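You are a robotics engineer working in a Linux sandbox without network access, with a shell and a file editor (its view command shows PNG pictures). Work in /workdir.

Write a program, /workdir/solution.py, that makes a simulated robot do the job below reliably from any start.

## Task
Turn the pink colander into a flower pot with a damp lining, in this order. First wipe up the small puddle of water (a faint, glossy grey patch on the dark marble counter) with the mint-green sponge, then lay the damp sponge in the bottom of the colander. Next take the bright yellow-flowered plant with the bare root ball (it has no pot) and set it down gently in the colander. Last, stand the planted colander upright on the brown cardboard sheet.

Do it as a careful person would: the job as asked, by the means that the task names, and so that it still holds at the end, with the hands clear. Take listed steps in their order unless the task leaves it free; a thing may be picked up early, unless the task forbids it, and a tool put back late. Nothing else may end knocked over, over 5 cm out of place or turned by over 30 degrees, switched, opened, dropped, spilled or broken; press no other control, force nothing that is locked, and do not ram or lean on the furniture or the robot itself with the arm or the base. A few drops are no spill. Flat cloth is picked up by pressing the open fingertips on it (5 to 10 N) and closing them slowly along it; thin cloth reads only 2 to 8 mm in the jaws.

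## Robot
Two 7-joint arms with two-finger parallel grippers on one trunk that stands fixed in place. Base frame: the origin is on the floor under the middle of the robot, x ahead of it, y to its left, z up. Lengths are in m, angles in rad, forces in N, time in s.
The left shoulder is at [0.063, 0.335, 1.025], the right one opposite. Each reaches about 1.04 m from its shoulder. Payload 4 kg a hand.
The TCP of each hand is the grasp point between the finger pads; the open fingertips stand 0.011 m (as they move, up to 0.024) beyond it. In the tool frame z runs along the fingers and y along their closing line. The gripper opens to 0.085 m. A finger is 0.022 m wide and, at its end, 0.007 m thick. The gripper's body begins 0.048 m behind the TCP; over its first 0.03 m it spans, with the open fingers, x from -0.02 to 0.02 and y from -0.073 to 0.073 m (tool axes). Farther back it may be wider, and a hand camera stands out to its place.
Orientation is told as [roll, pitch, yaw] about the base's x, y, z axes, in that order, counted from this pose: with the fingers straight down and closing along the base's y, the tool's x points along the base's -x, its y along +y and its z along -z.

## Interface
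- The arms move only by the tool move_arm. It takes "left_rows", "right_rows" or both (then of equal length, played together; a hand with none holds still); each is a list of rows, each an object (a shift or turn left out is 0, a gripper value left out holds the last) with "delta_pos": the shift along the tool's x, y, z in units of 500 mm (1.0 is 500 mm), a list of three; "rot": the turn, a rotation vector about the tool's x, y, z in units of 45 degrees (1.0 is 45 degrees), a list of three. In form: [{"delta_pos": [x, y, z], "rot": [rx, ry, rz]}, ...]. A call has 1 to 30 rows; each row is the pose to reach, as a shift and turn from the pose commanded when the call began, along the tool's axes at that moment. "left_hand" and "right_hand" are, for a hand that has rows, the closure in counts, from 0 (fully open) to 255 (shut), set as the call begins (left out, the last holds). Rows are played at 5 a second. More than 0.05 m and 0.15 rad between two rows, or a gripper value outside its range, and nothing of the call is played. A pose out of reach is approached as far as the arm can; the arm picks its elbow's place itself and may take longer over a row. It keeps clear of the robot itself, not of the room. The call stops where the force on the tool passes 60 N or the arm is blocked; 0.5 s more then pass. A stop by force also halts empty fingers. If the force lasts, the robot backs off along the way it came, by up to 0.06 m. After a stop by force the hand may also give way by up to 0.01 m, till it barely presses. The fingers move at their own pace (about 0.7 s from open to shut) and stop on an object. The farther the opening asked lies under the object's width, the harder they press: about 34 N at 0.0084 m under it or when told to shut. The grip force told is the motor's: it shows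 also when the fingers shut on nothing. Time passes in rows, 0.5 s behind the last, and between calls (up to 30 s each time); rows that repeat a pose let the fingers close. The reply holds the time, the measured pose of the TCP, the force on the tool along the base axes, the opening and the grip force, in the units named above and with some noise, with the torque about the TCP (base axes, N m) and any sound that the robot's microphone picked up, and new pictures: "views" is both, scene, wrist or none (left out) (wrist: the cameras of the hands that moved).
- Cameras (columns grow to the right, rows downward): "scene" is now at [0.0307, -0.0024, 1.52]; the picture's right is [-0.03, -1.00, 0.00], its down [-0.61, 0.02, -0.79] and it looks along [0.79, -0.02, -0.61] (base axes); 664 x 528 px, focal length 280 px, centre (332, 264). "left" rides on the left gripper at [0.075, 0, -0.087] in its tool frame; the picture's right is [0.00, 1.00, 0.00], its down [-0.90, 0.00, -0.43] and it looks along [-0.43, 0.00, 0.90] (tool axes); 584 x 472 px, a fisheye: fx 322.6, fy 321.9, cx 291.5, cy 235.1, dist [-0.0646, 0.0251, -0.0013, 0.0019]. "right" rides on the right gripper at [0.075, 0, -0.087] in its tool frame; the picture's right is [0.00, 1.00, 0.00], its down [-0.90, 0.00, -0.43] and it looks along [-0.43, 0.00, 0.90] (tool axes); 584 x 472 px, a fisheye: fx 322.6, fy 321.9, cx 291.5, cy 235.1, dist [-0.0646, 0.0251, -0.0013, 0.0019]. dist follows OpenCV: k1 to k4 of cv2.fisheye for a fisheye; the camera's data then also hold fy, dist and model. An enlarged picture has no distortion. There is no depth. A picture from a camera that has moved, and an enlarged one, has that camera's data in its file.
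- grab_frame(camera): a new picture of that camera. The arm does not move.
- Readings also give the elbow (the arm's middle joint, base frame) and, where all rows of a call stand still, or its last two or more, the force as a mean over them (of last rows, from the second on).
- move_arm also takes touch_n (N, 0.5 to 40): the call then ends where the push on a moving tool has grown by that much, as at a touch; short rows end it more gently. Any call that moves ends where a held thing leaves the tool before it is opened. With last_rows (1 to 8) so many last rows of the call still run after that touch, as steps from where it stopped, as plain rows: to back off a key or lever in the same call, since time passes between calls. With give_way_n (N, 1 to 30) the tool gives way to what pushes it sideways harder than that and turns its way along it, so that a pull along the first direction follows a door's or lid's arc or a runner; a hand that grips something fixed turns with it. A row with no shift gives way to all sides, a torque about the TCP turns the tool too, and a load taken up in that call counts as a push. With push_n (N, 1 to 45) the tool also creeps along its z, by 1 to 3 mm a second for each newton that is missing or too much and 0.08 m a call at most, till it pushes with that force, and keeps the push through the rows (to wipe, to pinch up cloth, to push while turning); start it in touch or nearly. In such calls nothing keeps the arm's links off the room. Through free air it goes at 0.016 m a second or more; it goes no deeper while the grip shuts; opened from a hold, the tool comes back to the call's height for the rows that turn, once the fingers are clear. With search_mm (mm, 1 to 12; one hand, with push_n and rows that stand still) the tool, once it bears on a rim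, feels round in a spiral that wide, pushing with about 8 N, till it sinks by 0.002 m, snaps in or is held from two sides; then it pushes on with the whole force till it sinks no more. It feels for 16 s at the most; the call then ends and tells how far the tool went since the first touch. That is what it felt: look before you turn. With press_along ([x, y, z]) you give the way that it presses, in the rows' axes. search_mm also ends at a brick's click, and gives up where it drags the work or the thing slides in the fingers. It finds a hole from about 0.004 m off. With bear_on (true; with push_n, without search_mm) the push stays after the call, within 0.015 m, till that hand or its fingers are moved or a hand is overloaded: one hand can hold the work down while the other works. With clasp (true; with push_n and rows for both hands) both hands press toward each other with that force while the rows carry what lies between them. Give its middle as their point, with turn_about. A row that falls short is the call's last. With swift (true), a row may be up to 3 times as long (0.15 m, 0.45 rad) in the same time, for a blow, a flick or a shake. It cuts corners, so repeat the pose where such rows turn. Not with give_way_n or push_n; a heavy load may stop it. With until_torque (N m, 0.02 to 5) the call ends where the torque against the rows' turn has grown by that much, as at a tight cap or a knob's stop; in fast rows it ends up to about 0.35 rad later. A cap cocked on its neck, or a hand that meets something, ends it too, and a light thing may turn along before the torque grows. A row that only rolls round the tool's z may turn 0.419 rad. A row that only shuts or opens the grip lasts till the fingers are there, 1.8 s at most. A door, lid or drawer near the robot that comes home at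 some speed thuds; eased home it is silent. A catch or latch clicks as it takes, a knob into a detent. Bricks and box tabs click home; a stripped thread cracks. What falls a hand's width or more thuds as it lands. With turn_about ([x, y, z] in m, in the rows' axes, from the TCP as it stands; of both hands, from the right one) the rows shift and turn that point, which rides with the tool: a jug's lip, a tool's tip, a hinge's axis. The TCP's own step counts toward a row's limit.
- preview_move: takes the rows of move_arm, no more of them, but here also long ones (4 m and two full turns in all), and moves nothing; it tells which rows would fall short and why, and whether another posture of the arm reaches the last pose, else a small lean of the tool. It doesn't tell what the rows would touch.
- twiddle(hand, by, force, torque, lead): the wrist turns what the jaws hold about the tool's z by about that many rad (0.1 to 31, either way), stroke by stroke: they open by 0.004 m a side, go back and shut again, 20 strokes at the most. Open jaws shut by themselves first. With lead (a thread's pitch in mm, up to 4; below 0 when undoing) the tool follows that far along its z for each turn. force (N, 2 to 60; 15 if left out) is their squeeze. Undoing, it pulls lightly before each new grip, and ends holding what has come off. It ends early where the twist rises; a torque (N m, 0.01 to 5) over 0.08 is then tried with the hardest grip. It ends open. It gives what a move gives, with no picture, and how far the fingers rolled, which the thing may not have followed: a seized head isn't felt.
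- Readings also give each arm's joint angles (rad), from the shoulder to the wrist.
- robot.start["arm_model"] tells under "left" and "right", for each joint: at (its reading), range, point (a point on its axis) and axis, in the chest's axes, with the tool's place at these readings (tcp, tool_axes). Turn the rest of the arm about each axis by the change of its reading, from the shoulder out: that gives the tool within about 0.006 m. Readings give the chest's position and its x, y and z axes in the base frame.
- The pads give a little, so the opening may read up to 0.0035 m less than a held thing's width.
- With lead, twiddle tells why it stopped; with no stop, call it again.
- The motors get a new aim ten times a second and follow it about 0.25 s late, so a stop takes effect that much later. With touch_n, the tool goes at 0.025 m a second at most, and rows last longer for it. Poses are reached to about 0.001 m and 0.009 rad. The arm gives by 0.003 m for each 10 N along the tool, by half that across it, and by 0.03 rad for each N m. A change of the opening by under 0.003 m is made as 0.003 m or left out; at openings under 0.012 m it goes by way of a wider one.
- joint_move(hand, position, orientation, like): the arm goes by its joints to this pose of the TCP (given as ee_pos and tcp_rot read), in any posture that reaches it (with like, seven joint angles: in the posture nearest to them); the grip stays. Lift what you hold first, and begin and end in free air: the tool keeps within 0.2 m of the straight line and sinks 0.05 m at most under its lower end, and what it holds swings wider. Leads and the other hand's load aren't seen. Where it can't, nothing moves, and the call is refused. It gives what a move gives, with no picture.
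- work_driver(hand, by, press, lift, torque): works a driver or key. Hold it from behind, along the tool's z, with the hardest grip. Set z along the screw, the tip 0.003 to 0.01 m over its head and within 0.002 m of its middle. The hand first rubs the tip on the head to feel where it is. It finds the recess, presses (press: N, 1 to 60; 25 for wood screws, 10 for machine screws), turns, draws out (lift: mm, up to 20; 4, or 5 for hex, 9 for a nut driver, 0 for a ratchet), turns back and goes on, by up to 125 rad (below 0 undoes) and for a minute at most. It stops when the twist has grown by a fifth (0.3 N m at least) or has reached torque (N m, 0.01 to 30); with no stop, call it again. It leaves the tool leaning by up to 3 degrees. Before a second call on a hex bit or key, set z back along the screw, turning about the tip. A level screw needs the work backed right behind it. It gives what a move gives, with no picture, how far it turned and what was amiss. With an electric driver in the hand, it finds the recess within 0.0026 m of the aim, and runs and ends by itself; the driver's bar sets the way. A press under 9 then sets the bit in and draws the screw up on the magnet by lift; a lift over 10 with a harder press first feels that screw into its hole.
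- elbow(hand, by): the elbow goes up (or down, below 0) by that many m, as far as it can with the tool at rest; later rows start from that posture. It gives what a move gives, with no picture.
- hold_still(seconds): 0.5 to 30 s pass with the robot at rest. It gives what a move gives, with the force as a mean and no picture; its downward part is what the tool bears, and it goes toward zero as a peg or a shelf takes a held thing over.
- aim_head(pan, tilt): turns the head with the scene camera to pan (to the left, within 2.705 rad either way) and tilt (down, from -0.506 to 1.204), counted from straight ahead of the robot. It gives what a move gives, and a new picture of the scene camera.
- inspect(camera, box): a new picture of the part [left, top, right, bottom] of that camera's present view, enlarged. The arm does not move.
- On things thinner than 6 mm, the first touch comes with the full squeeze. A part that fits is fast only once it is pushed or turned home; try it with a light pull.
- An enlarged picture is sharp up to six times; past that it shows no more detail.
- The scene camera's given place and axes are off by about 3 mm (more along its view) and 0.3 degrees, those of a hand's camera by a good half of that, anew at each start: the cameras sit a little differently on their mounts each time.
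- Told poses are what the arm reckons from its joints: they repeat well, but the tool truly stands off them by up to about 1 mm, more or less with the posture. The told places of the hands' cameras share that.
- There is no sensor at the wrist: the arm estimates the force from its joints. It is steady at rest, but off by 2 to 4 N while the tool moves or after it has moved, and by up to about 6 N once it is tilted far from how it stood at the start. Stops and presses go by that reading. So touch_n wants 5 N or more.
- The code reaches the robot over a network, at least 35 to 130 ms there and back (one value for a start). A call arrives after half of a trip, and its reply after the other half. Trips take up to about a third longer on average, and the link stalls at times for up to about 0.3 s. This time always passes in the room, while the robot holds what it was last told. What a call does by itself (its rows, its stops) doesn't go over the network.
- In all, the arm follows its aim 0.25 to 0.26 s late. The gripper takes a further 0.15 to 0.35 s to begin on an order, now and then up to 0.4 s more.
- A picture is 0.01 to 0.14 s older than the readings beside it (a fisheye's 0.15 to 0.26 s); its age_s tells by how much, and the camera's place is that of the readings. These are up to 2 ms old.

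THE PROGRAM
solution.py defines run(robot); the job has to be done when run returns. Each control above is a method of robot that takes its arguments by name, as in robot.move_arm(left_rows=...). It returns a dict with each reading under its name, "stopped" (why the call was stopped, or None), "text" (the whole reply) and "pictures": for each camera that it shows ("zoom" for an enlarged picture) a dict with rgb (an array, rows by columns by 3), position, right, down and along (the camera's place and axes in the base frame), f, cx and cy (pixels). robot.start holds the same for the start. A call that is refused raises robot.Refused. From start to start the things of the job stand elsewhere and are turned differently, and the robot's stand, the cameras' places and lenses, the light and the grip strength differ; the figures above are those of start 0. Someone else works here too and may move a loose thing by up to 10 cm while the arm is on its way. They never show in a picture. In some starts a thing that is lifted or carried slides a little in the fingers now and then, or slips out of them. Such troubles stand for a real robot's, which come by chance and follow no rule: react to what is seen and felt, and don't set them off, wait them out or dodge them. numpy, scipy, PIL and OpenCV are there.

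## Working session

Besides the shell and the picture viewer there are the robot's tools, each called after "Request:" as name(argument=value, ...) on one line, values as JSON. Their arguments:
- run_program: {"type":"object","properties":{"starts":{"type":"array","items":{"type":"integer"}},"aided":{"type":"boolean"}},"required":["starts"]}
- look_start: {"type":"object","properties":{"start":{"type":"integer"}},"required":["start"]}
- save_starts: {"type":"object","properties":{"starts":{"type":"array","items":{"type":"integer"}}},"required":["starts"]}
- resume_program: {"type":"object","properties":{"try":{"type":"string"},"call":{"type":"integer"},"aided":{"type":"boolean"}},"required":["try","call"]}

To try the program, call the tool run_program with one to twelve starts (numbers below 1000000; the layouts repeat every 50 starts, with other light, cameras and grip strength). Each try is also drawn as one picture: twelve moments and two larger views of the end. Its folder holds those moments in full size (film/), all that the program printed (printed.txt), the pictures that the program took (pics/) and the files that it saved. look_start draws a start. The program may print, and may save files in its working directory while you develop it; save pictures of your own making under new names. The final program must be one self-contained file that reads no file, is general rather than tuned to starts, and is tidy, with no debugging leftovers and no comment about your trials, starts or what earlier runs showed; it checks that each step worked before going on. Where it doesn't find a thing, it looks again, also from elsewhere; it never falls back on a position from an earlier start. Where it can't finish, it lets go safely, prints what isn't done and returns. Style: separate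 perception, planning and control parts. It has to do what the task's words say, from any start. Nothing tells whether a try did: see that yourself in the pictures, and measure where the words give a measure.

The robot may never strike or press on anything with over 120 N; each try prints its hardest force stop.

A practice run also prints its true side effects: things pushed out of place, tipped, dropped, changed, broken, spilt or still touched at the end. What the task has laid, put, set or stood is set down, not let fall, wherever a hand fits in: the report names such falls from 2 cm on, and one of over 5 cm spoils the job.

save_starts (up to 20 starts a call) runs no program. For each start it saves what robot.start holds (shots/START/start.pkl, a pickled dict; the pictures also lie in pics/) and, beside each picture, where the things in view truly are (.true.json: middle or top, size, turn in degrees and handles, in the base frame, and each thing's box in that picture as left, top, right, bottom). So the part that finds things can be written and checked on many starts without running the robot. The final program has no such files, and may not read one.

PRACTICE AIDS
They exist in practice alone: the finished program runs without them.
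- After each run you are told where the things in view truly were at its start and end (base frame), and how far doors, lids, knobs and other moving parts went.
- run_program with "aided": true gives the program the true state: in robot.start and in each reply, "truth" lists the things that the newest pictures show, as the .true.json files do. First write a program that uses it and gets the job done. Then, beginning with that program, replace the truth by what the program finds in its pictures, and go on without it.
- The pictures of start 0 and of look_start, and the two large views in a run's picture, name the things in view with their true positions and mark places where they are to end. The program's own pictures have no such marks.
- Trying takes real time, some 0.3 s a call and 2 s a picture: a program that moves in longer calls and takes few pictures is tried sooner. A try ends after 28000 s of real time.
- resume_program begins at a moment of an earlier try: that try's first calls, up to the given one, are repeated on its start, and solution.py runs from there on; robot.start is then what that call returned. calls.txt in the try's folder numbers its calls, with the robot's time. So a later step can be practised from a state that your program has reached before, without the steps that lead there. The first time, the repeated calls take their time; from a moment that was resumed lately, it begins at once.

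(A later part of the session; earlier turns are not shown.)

View /workdir/work/m0.png

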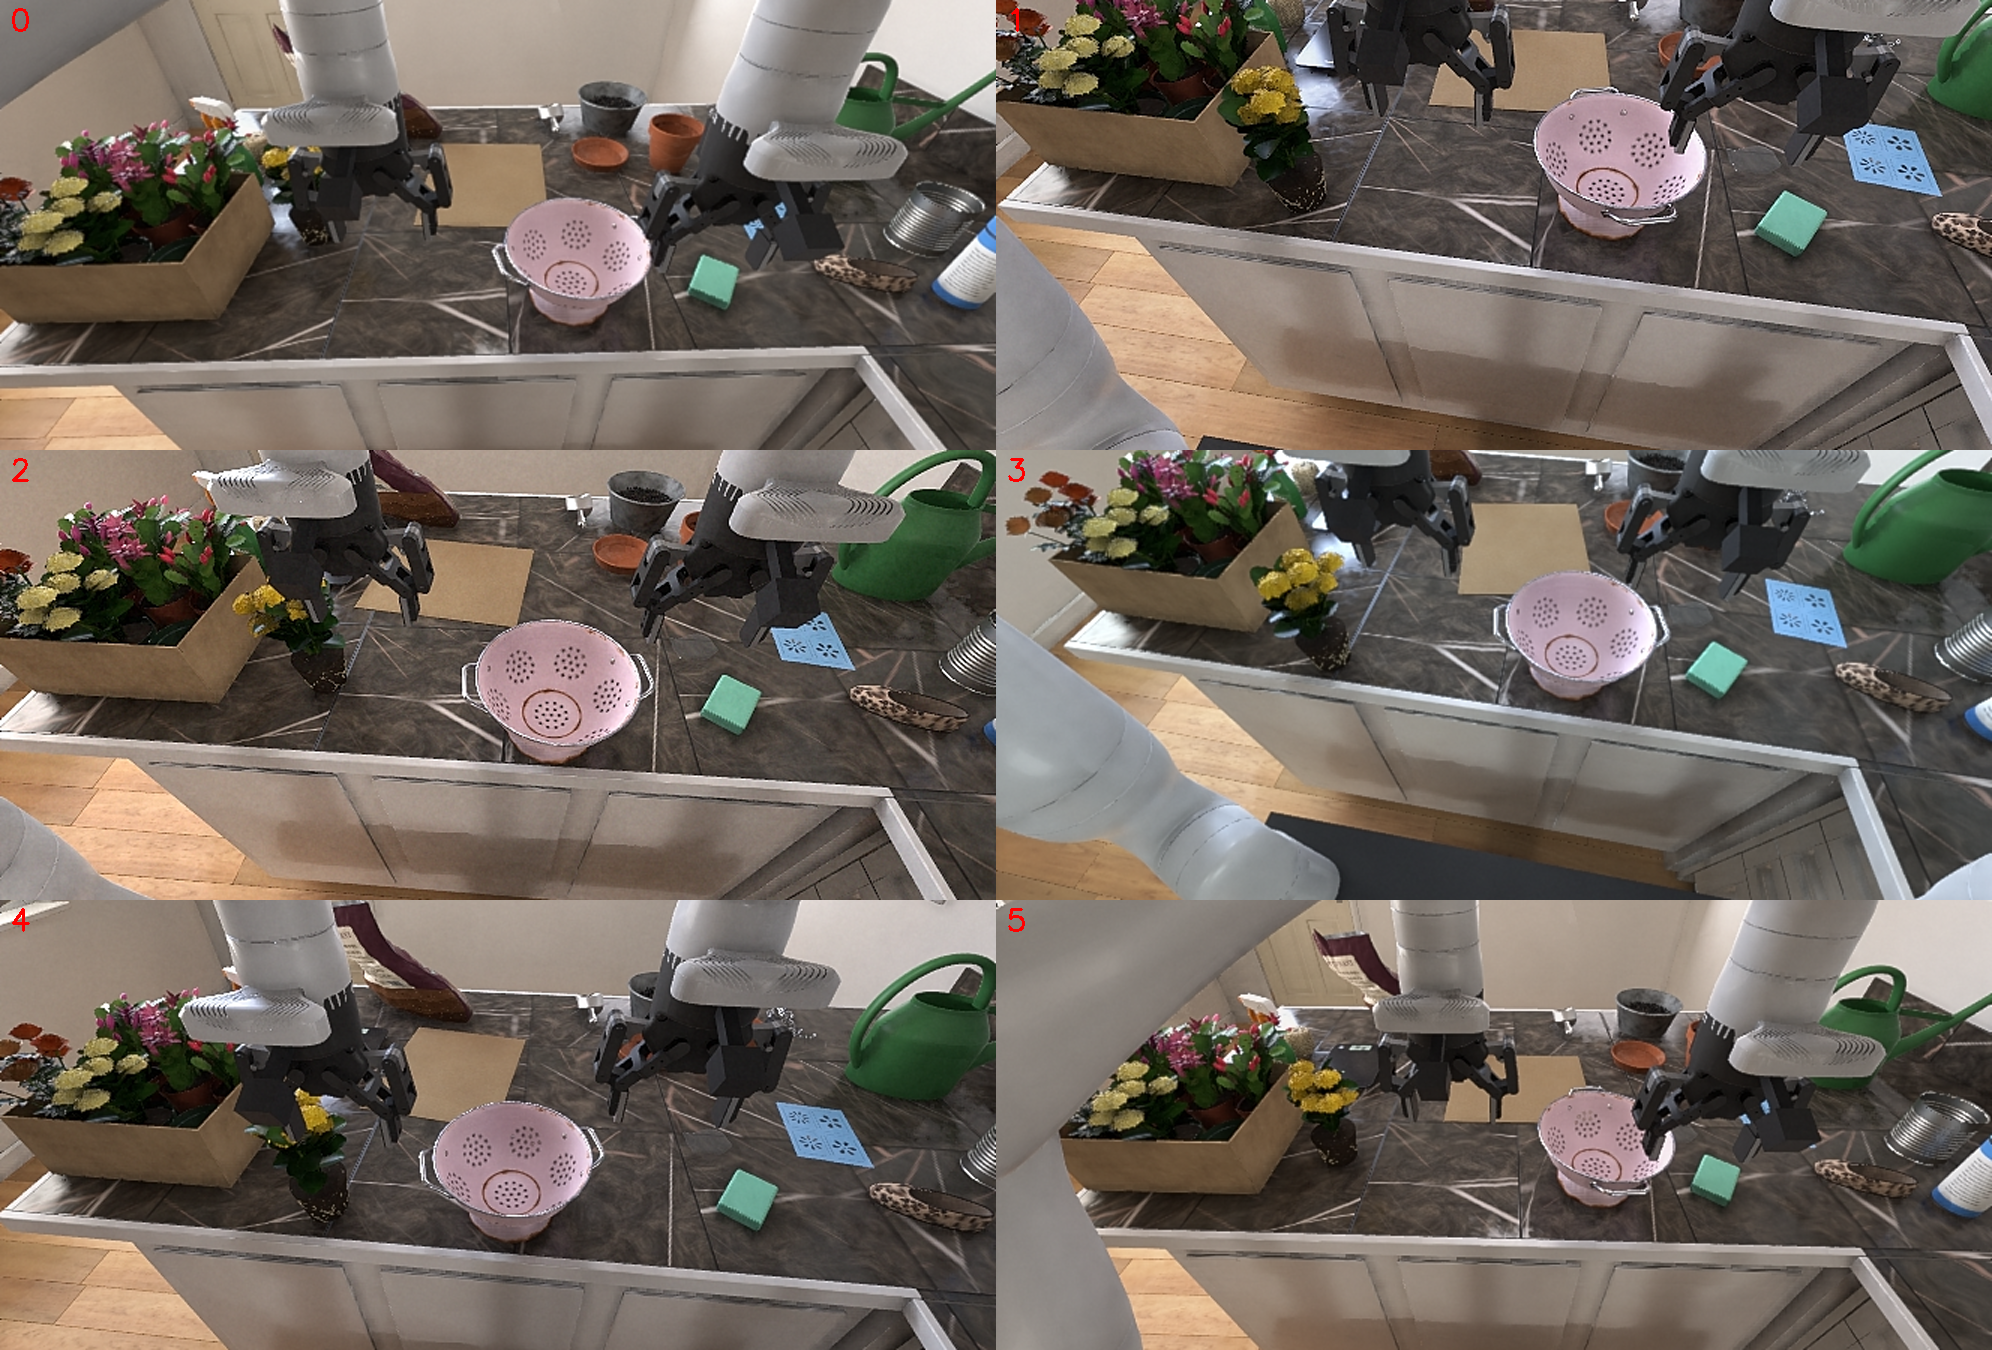

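View /workdir/work/m6.png

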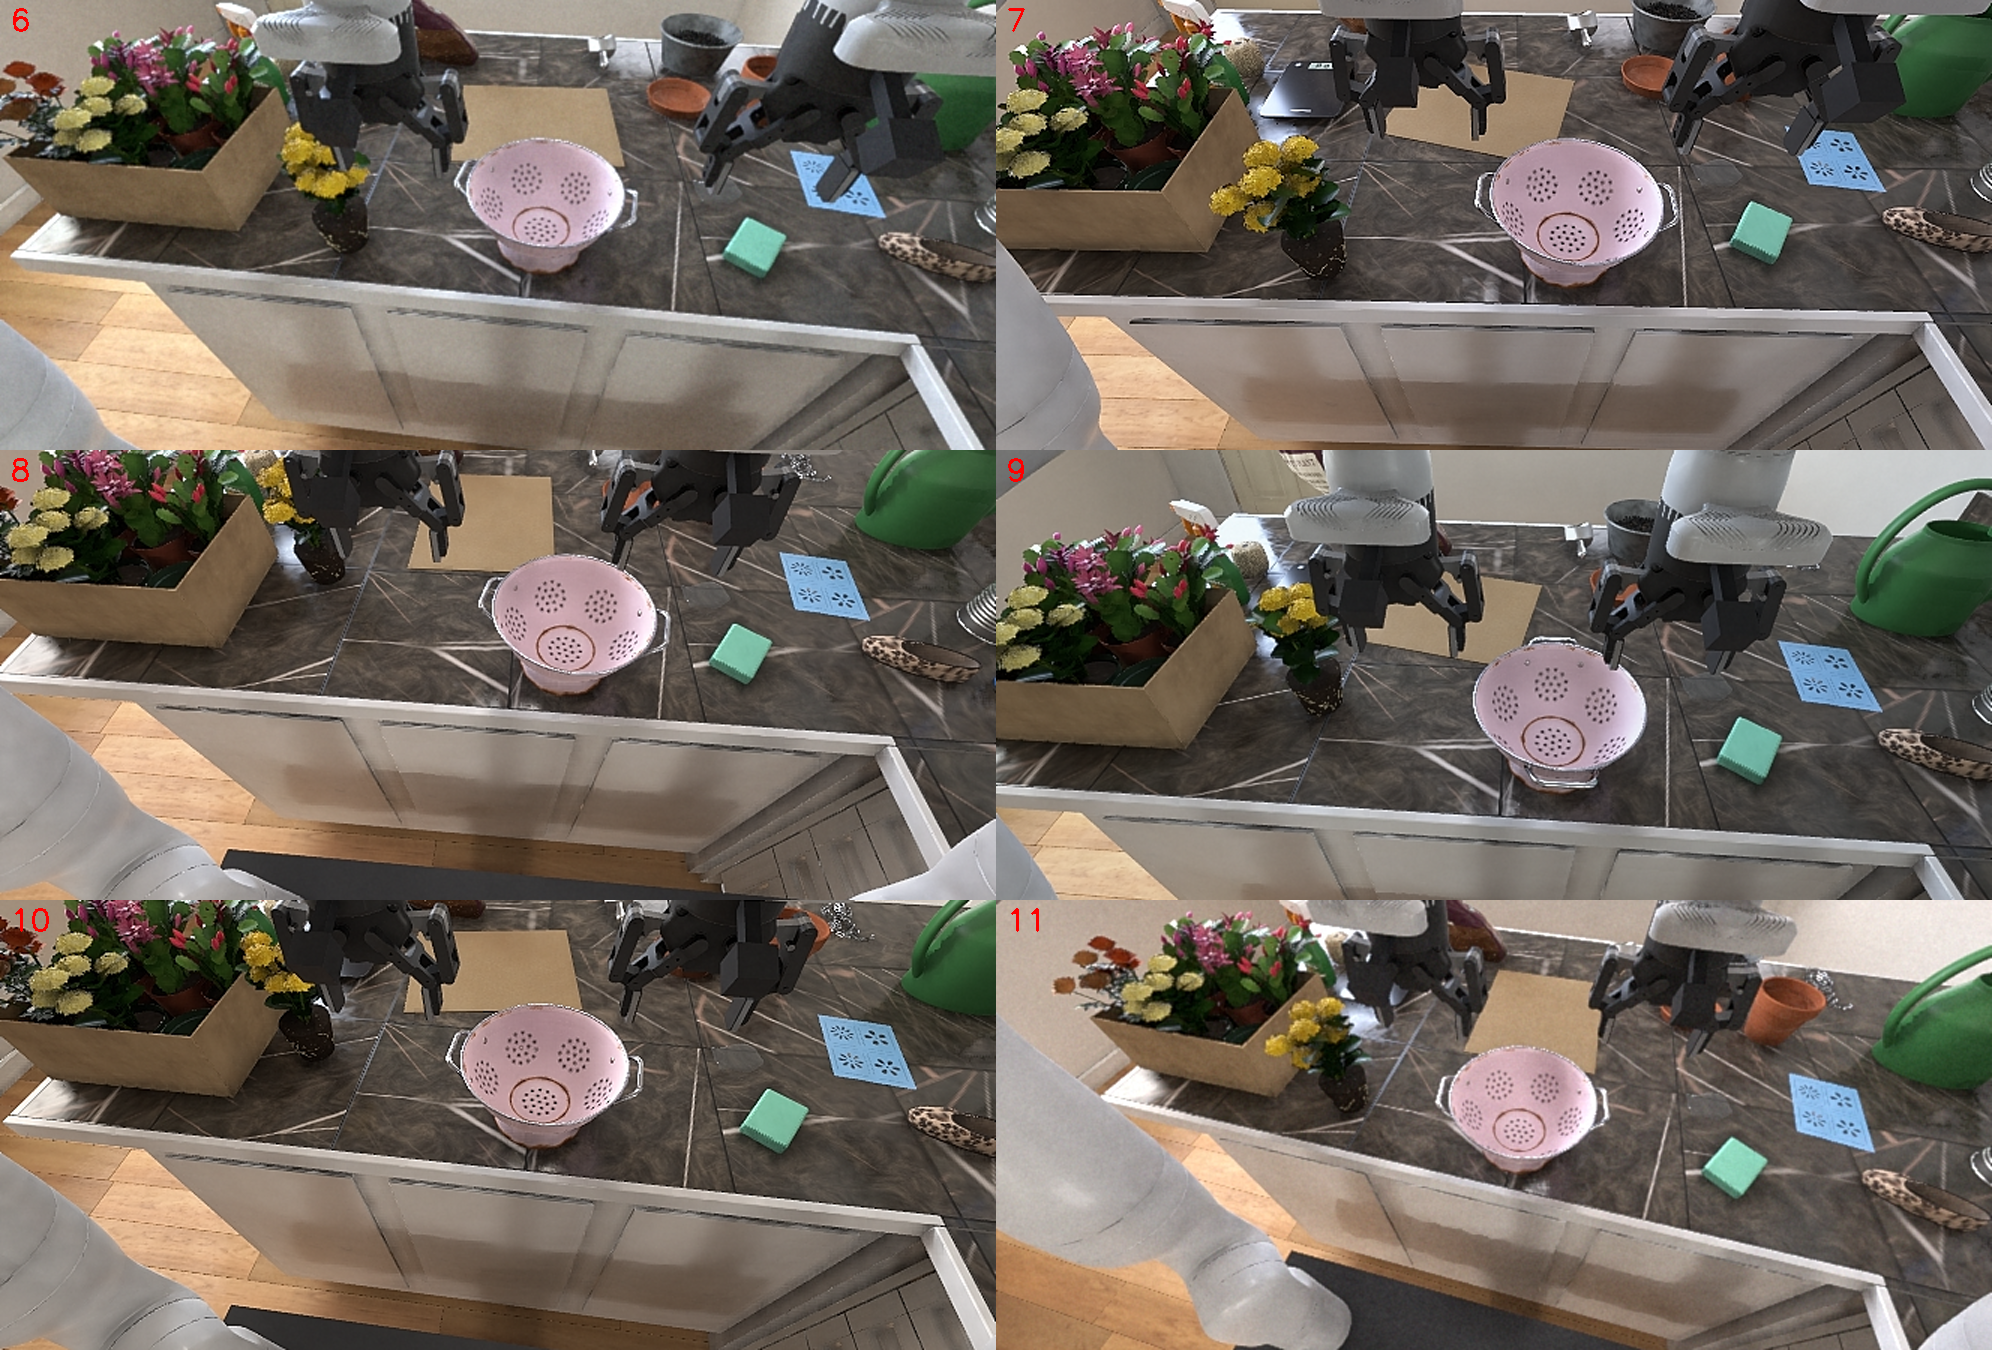

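Request:
look_start(start=10)

```text
t: 0.0
left_ee_pos: [0.3394, 0.1621, 1.2332]
left_tcp_rot: [0.0, 0.0, 0.0]
left_wrist_force: [0.0, 0.0, 0.0]
left_torque: [0.0, 0.0, 0.0]
left_grip_width: 0.085
left_gripper_force: 0.1
left_joint angles: [0.506, 0.065, -0.033, 1.189, 0.002, 1.888, 2.602]
left_elbow: [0.0861, 0.3209, 1.445]
right_ee_pos: [0.3585, -0.1134, 1.233]
right_tcp_rot: [0.0, 0.0, 0.0]
right_wrist_force: [0.0, 0.0, 0.0]
right_torque: [0.0, 0.0, 0.0]
right_grip_width: 0.085
right_gripper_force: 0.1
right_joint angles: [0.585, 0.175, -0.052, 1.063, 0.009, 1.906, 2.508]
right_elbow: [0.1232, -0.2938, 1.4389]
chest position: [-0.0001, -0.0, 1.0249]
chest axes: [[1.0, 0.0, 0.0], [0.0, 1.0, 0.0], [0.0, 0.0, 1.0]]
head pan, tilt: [0.129, 0.887]
pictures: runs/003_start10/pics/000_scene.png, runs/003_start10/pics/000_right.png, runs/003_start10/pics/000_left.png
```

```bash
cd /workdir; cat > work/geo.py <<'E'
import pickle,json,numpy as np,cv2
def proj(p,X):
    X=np.asarray(X,float)-np.asarray(p['position'])
    x=X@np.asarray(p['right']);y=X@np.asarray(p['down']);z=X@np.asarray(p['along'])
    if p.get('model')=='fisheye':
        r=np.hypot(x,y)+1e-12;th=np.arctan2(r,z);k=p['dist']
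        td=th*(1+k[0]*th**2+k[1]*th**4+k[2]*th**6+k[3]*th**8)
        return np.stack([p['f']*td*x/r+p['cx'],p['fy']*td*y/r+p['cy']],-1)
    return np.stack([p['f']*x/z+p['cx'],p.get('fy',p['f'])*y/z+p['cy']],-1)
def ortho(p,x0,x1,y0,y1,z,res):
    xs=np.arange(x1,x0,-res);ys=np.arange(y1,y0,-res)
    X,Y=np.meshgrid(xs,ys,indexing='ij')
    uv=proj(p,np.stack([X,Y,np.full_like(X,z)],-1)).astype(np.float32)
    return cv2.remap(p['rgb'],uv[...,0],uv[...,1],cv2.INTER_CUBIC)
def load(path):
    p=json.load(open(path.replace('.png','.json')));p['rgb']=cv2.imread(path)[...,::-1].copy()
    for k in('position','right','down','along'):p[k]=np.array(p[k])
    return p
def truth(s):
    T={}
    for c in ['scene','left','right']:
        for t in json.load(open(f'/workdir/shots/{s}/pics/000_{c}.true.json'))['things']: T[t['name']]=t
    return T
E
cat > work/a.py <<'E'
from geo import *
ims=[]
for s in range(30):
    d=pickle.load(open(f'../shots/{s}/start.pkl','rb'));c=truth(s)['mint sponge']['centre']
    im=ortho(d['pictures']['scene'],c[0]-.0599,c[0]+.24,c[1]-.1299,c[1]+.17,.91,.001)
    im=np.clip(im*1.8,0,255).astype(np.uint8)
    cv2.putText(im,str(s),(10,30),0,1,(255,0,0),2)
    ims.append(im[:300,:300])
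cv2.imwrite('a.png',np.vstack([np.hstack(ims[i:i+6]) for i in range(0,30,6)])[...,::-1])
E
cd work; python3 a.py
```

```text
(no output)
```

View /workdir/work/a.png

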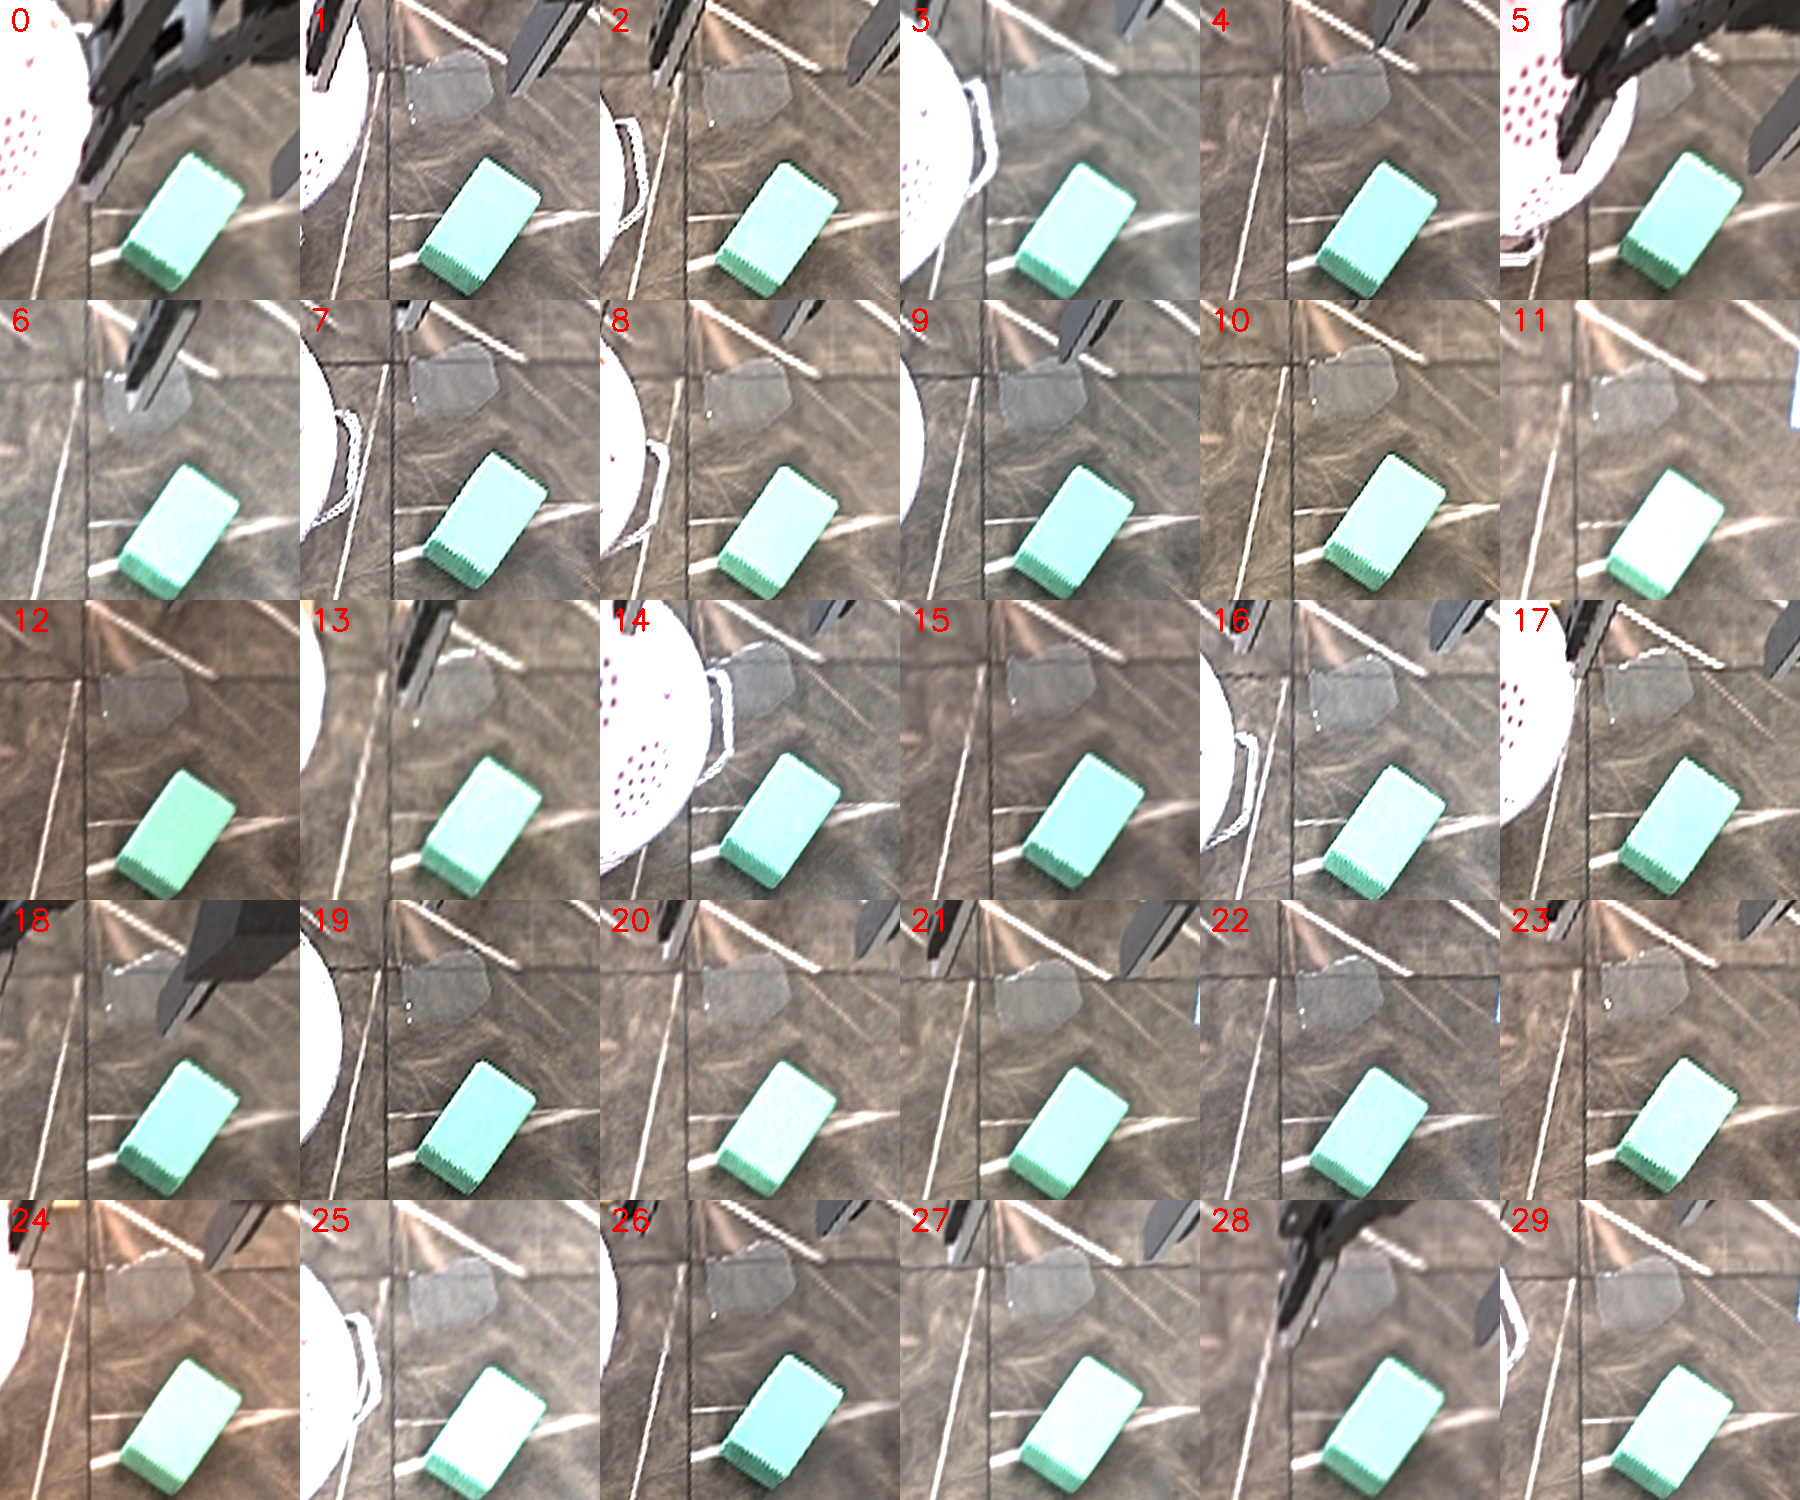

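```bash
cd /workdir; cat > work/lib0.py <<'E'
import numpy as np, cv2, pickle
from scipy.spatial.transform import Rotation as Rot
R0=np.diag([-1.,1.,-1.])
def rpy(r,p,y): return Rot.from_euler('xyz',[r,p,y]).as_matrix()@R0
def zyx(yaw,tilt,roll=0):
    "heading yaw, fingers tilted forward by tilt, rolled about own axis"
    return Rot.from_euler('z',yaw).as_matrix()@Rot.from_euler('y',-tilt).as_matrix()@R0@Rot.from_euler('z',roll).as_matrix()
class Ctl:
    def __init__(s,robot):
        s.r=robot;s.last=robot.start;s.n=0
    def pose(s,h):
        return np.array(s.last[h+'_ee_pos']),rpy(*s.last[h+'_tcp_rot'])
    def rows(s,h,path):
        p,R=s.pose(h)
        return [dict(delta_pos=(R.T@(q-p)/.5).tolist(),rot=(Rot.from_matrix(R.T@Q).as_rotvec()/(np.pi/4)).tolist()) for q,Q in path]
    def go(s,step=.04,astep=.12,hold=0,grip={},**kw):
        T={h:kw.pop(h) for h in('left','right') if h in kw}
        n=1;S={}
        for h,(q,Q) in T.items():
            p,R=s.pose(h);q=p if q is None else np.array(q,float);Q=R if Q is None else Q
            w=Rot.from_matrix(R.T@Q).as_rotvec();S[h]=(p,R,q-p,w)
            n=max(n,int(np.ceil(np.linalg.norm(q-p)/step)),int(np.ceil(np.linalg.norm(w)/astep)))
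        P={h:[(p+d*min(i,n)/n,R@Rot.from_rotvec(w*min(i,n)/n).as_matrix()) for i in range(1,n+1+hold)] for h,(p,R,d,w) in S.items()}
        return s.play(P,grip,**kw)
    def play(s,P,grip={},**kw):
        n=len(next(iter(P.values())));views=kw.pop('views',None)
        for i in range(0,n,30):
            a={h+'_rows':s.rows(h,P[h][i:i+30]) for h in P}
            for h,g in grip.items():a[h+'_hand']=int(g)
            if views and i+30>=n:a['views']=views
            s.last=s.r.move_arm(**a,**kw)
            if s.last['stopped']:break
        s.log(P);return s.last
    def log(s,hs):
        L=s.last
        print('t',L['t'],'stop',L['stopped'],*[f"\n   {h} {L[h+'_ee_pos']} {L[h+'_tcp_rot']} F{L[h+'_wrist_force']} T{L[h+'_torque']} w{L[h+'_grip_width']} g{L[h+'_gripper_force']} el{L[h+'_elbow']}" for h in hs])
def box(p,X,half):
    X=np.asarray(X,float)-p['position'];z=X@p['along'];u=p['f']*(X@p['right'])/z+p['cx'];v=p['f']*(X@p['down'])/z+p['cy'];h=p['f']*half/z
    return [int(u-h),int(v-h*.8),int(u+h),int(v+h*.8)]
E
cat > work/e1.py <<'E'
def run(robot):
    c=Ctl(robot);T={t['name']:t for t in robot.start['truth']}
    print(robot.start['truth'])
    c.go(left=([.22,.55,1.30],rpy(0,0,0)),right=([.22,-.55,1.30],rpy(0,0,0)))
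    r=robot.aim_head(pan=0.,tilt=.8);print(r['text']);print(r.keys())
    p=r['pictures']['scene']
    sp=np.array(T['mint sponge']['centre']);co=np.array(T['colander']['centre']);pl=np.array(T['yellow kalanchoe']['centre'])
    for X,h in((sp+[.07,.02,0],.2),(co,.2),(pl,.2)):
        r=robot.inspect(camera='scene',box=box(p,X,h));print(r['text'],{k:v for k,v in r['pictures']['zoom'].items() if k!='rgb'},r['pictures']['zoom']['rgb'].shape)
    c.go(right=(sp+[.07,.02,.2],zyx(0,0)),left=([pl[0]-.22,pl[1]-.03,1.15],zyx(0,.8)),views='both')
    c.go(left=([pl[0]-.2,pl[1]-.03,1.02],zyx(0,1.1)),views='both')
    c.go(left=([pl[0]-.22,pl[1]-.03,1.3],zyx(0,.5)))
    c.go(left=([pl[0],pl[1],1.25],zyx(0,0)),right=([co[0],co[1],1.2],zyx(0,0)),views='both')
E
cat work/lib0.py work/e1.py > solution.py
```

```text
(no output)
```

Request:
run_program(starts=[10], aided=true)

```text
start 10: the program ran to its end; ended at 15 s after 9 calls; force stops 0; side effects: none; picture: runs/004_start10/film.png
truly, at the start (base frame, m): mint sponge middle [0.5, -0.37, 0.922]; colander middle [0.478, 0.005, 0.976], turned 77.0 degrees; yellow kalanchoe middle [0.572, 0.413, 1.023], turned 158.0 degrees; spray card top [0.871, 0.134, 0.913], turned 98.0 degrees
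truly, at the end (base frame, m): mint sponge middle [0.5, -0.37, 0.922]; colander middle [0.478, 0.005, 0.976], turned 77.0 degrees; yellow kalanchoe middle [0.572, 0.413, 1.023], turned 158.0 degrees; spray card top [0.871, 0.134, 0.913], turned 98.0 degrees; nursery pot middle [0.514, 0.585, 0.958], turned 90.0 degrees; red holiday cactus middle [0.687, 0.587, 1.028], turned 90.0 degrees; nursery pot middle [0.636, 0.585, 0.958], turned 90.0 degrees; cream kalanchoe middle [0.501, 0.698, 1.032], turned 90.0 degrees; pink holiday cactus middle [0.684, 0.695, 1.043], turned 90.0 degrees; nursery pot middle [0.514, 0.696, 0.958], turned 90.0 degrees; flower box middle [0.575, 0.696, 0.979], turned 90.0 degrees; nursery pot middle [0.636, 0.696, 0.958], turned 90.0 degrees
[0.1, 0.13, 0.1]
right_grip_width: 0.085
right_gripper_force: 0.0
right_joint angles: [0.766, -0.222, 0.634, 1.267, 0.147, 2.051, 3.065]
right_elbow: [0.001, -0.3959, 1.4359]
chest position: [-0.0001, -0.0, 1.0249]
chest axes: [[1.0, 0.0, 0.0], [0.0, 1.0, 0.0], [0.0, 0.0, 1.0]]
head pan, tilt: [0.002, 0.801]
dict_keys(['stopped', 'text', 't', 'left_ee_pos', 'left_tcp_rot', 'left_wrist_force', 'left_torque', 'left_grip_width', 'left_gripper_force', 'left_joint angles', 'left_elbow', 'right_ee_pos', 'right_tcp_rot', 'right_wrist_force', 'right_torque', 'right_grip_width', 'right_gripper_force', 'right_joint angles', 'right_elbow', 'chest position', 'chest axes', 'head pan, tilt', 'truth', 'pictures'])
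4.43 times; it has an f, cx and cy of its own {'position': array([2.4600e-02, 1.0000e-04, 1.5076e+00]), 'right': array([ 0.0012, -1.    ,  0.    ]), 'down': array([-0.718 , -0.0009, -0.696 ]), 'along': array([ 0.696 ,  0.0008, -0.718 ]), 'f': 1324.4, 'cx': -247.9, 'cy': 239.7, 'age_s': 0.027} (528, 664, 3)
3.85 times; it has an f, cx and cy of its own {'position': array([2.4600e-02, 1.0000e-04, 1.5076e+00]), 'right': array([ 0.0012, -1.    ,  0.    ]), 'down': array([-0.718 , -0.0009, -0.696 ]), 'along': array([ 0.696 ,  0.0008, -0.718 ]), 'f': 1153.1, 'cx': 341.6, 'cy': 192.7, 'age_s': 0.023} (528, 664, 3)
4.03 times; it has an f, cx and cy of its own {'position': array([2.4600e-02, 1.0000e-04, 1.5076e+00]), 'right': array([ 0.0012, -1.    ,  0.    ]), 'down': array([-0.718 , -0.0009, -0.6961]), 'along': array([ 0.6961,  0.0008, -0.718 ]), 'f': 1205.9, 'cx': 1017.2, 'cy': 358.7, 'age_s': 0.033} (528, 664, 3)
t 7.6 stop None 
   left [0.3525, 0.3829, 1.1502] [0.009, -0.806, -0.005] F[0.5, 1.0, 1.0] T[0.08, 0.23, 0.08] w0.085 g0.0 el[-0.1421, 0.5379, 1.3299] 
   right [0.5702, -0.3499, 1.1227] [0.0, 0.0, 0.0] F[0.1, -1.0, 1.2] T[0.17, 0.01, 0.06] w0.085 g0.1 el[0.2851, -0.4581, 1.3571]
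t 8.9 stop None 
   left [0.3623, 0.3832, 1.0816] [0.0, -0.955, -0.003] F[-1.0, 1.5, 1.4] T[0.09, 0.41, 0.14] w0.085 g0.1 el[-0.1682, 0.5171, 1.3251]
t 10.8 stop None 
   left [0.3519, 0.3828, 1.3005] [-0.007, -0.497, 0.001] F[-0.3, 0.3, 0.7] T[0.1, 0.13, 0.11] w0.085 g0.2 el[-0.042, 0.4841, 1.4028]
t 14.6 stop None 
   left [0.5057, 0.4047, 1.2661] [0.0, -0.154, 0.007] F[-0.7, 0.4, 1.6] T[-0.16, -0.02, 0.16] w0.085 g0.1 el[0.1989, 0.4559, 1.4021] 
   right [0.5075, -0.1145, 1.1719] [0.0, -0.003, -0.002] F[1.0, -1.4, 1.0] T[0.24, 0.14, 0.09] w0.085 g0.0 el[0.3471, -0.3412, 1.332]
```

```bash
cd /workdir; ls runs/004_start10 runs/004_start10/pics; cat runs/004_start10/calls.txt; head -c 2500 runs/004_start10/printed.txt
```

```text
runs/004_start10:
calls.txt
film
film.png
pics
printed.txt
solution.py

runs/004_start10/pics:
000_left.json
000_left.png
000_right.json
000_right.png
000_scene.json
000_scene.png
002_scene.json
002_scene.png
003_zoom.json
003_zoom.png
004_zoom.json
004_zoom.png
005_zoom.json
005_zoom.png
006_left.json
006_left.png
006_right.json
006_right.png
006_scene.json
006_scene.png
007_left.json
007_left.png
007_scene.json
007_scene.png
009_left.json
009_left.png
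009_right.json
009_right.png
009_scene.json
009_scene.png
1 2.5 s move_arm
2 3.7 s aim_head
3 3.8 s inspect
4 3.9 s inspect
5 4.0 s inspect
6 7.6 s move_arm
7 8.9 s move_arm
8 10.8 s move_arm
9 14.6 s move_arm
[{'name': 'mint sponge', 'centre': [0.5, -0.37, 0.922], 'corners': [[0.442, -0.369, 0.923], [0.521, -0.424, 0.921], [0.558, -0.371, 0.921], [0.479, -0.316, 0.921]], 'top_z': 0.934}, {'name': 'colander', 'centre': [0.478, 0.005, 0.976], 'size': [0.288, 0.241, 0.132], 'yaw': 77.0, 'tilt': 0, 'foot_top_z': [0.91, 1.042], 'handles': [[0.491, 0.141, 1.034], [0.465, -0.131, 1.034]]}, {'name': 'yellow kalanchoe', 'centre': [0.572, 0.413, 1.023], 'size': [0.104, 0.141, 0.225], 'yaw': 158.0, 'tilt': 0, 'foot_top_z': [0.91, 1.135]}, {'name': 'spray card', 'top': [0.871, 0.134, 0.913], 'size': [0.2, 0.16], 'yaw': 98.0}]
t 2.5 stop None 
   left [0.2718, 0.3833, 1.2701] [-0.004, 0.0, 0.0] F[0.3, 0.8, 0.8] T[-0.17, -0.01, 0.15] w0.085 g0.1 el[-0.0051, 0.4111, 1.433] 
   right [0.2777, -0.3685, 1.2724] [0.002, 0.0, 0.0] F[-0.3, 0.1, 1.1] T[0.11, 0.19, 0.11] w0.085 g0.0 el[0.001, -0.3971, 1.4361]
t: 3.7
left_ee_pos: [0.2716, 0.3826, 1.2698]
left_tcp_rot: [0.0, 0.0, 0.0]
left_wrist_force: [0.2, 0.8, 0.9]
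left_torque: [-0.21, 0.02, 0.12]
left_grip_width: 0.085
left_gripper_force: 0.0
left_joint angles: [0.827, -0.258, 0.681, 1.285, 0.182, 2.053, 3.065]
left_elbow: [-0.0051, 0.4111, 1.433]
right_ee_pos: [0.2777, -0.3682, 1.2723]
right_tcp_rot: [0.0, 0.0, 0.0]
right_wrist_force: [-0.6, 0.1, 1.0]
right_torque: [0.1, 0.13, 0.1]
right_grip_width: 0.085
right_gripper_force: 0.0
right_joint angles: [0.766, -0.222, 0.634, 1.267, 0.147, 2.051, 3.065]
right_elbow: [0.001, -0.3959, 1.4359]
chest position: [-0.0001, -0.0, 1.0249]
chest axes: [[1.0, 0.0, 0.0], [0.0, 1.0, 0.0], [0.0, 0.0, 1.0]]
head pan, tilt: [0.002, 0.801]
dict_keys(['stopped', 'text', 't', 'left_ee_pos', 'left_tcp_rot', 'left_wrist_force', 'left_torque', 'left_grip_width', 'left_gripper_force', 'left_joint angles', 'left_elbow', 'right_ee_pos', 'right_tcp_rot', 'right_wrist_force', 'right_torque', 'right_grip_width', 'right_gripper_force', 'right_joint angles', 'right_elbow', 'chest position', 'chest axes', 'head pan, tilt', 'truth', 'pictures'])
4.43 times; it has an f, cx and cy of its own {'position': array([2.4600e-02, 1.0000e-04, 1.5076e+00]), 'right': array([ 0.0012, -1.    ,  0.    ]), 'down': array([-0.718 , -0.0009, -0.696 ]), 'along': array([ 0.696 ,  0.0008, -0.718 ]), 'f': 1324.4, 'cx': -247.9, 'cy': 239.7, 'age_s': 0.027} (528, 664, 3)
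3.85 times; it has an f, cx and cy of its own {'position': array([2.4600e-02, 1.0000e-04, 1.5076e+00]), 'right': array([ 0.0012, -1.    ,  0.    ]), 'down': array([-0.718 
```

View /workdir/runs/004_start10/film.png

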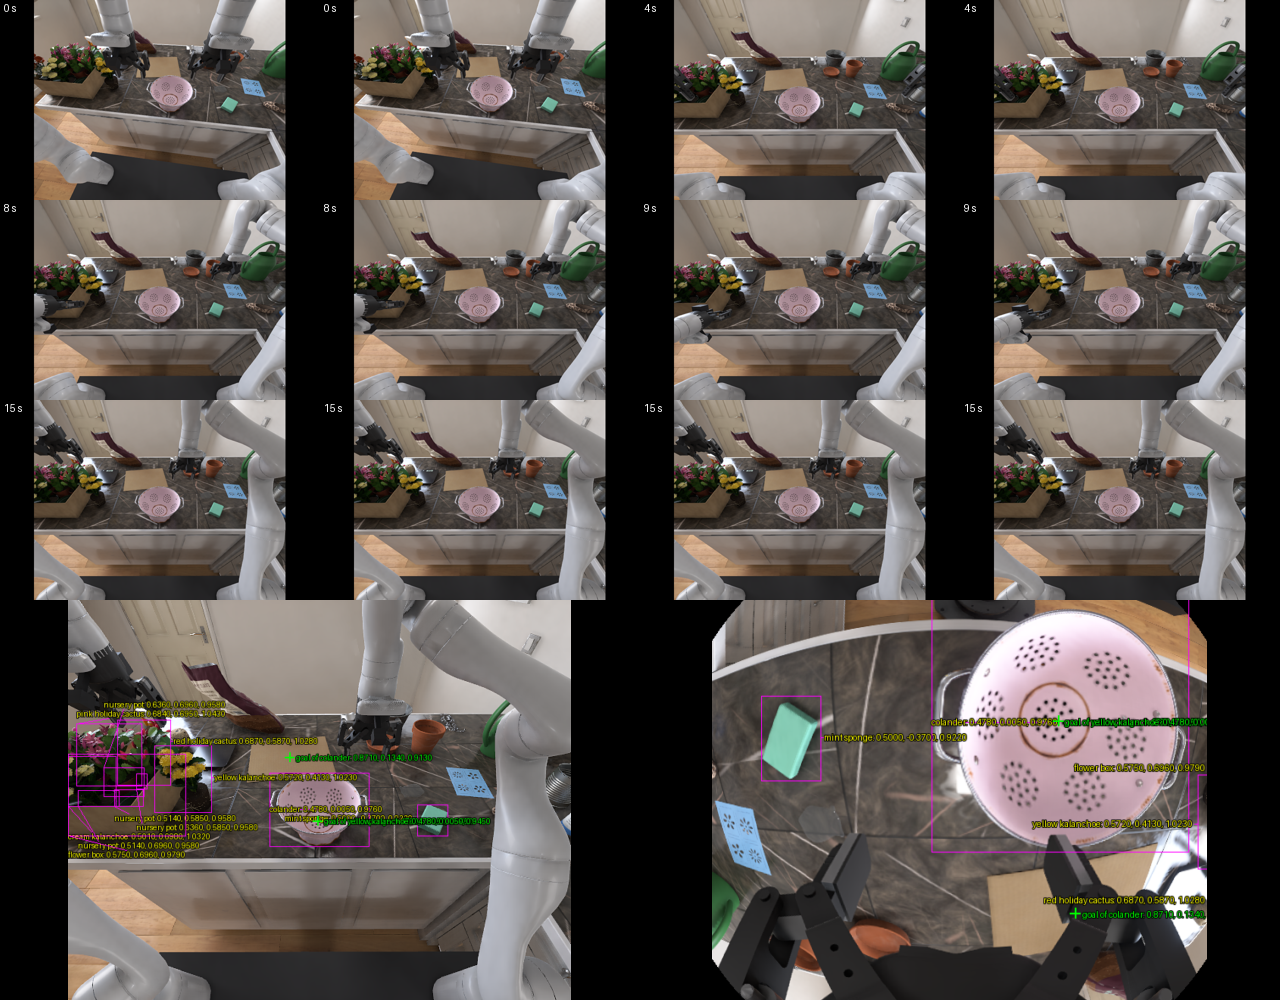

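```bash
cd /workdir/runs/004_start10/pics; python3 -c "
import cv2,numpy as np
L=[cv2.resize(cv2.imread(f+'.png'),(664,528)) for f in ['003_zoom','004_zoom','005_zoom','006_right','006_left','007_left']]
cv2.imwrite('/workdir/work/a.png',np.vstack([np.hstack(L[:3]),np.hstack(L[3:])]))"
```

```text
(no output)
```

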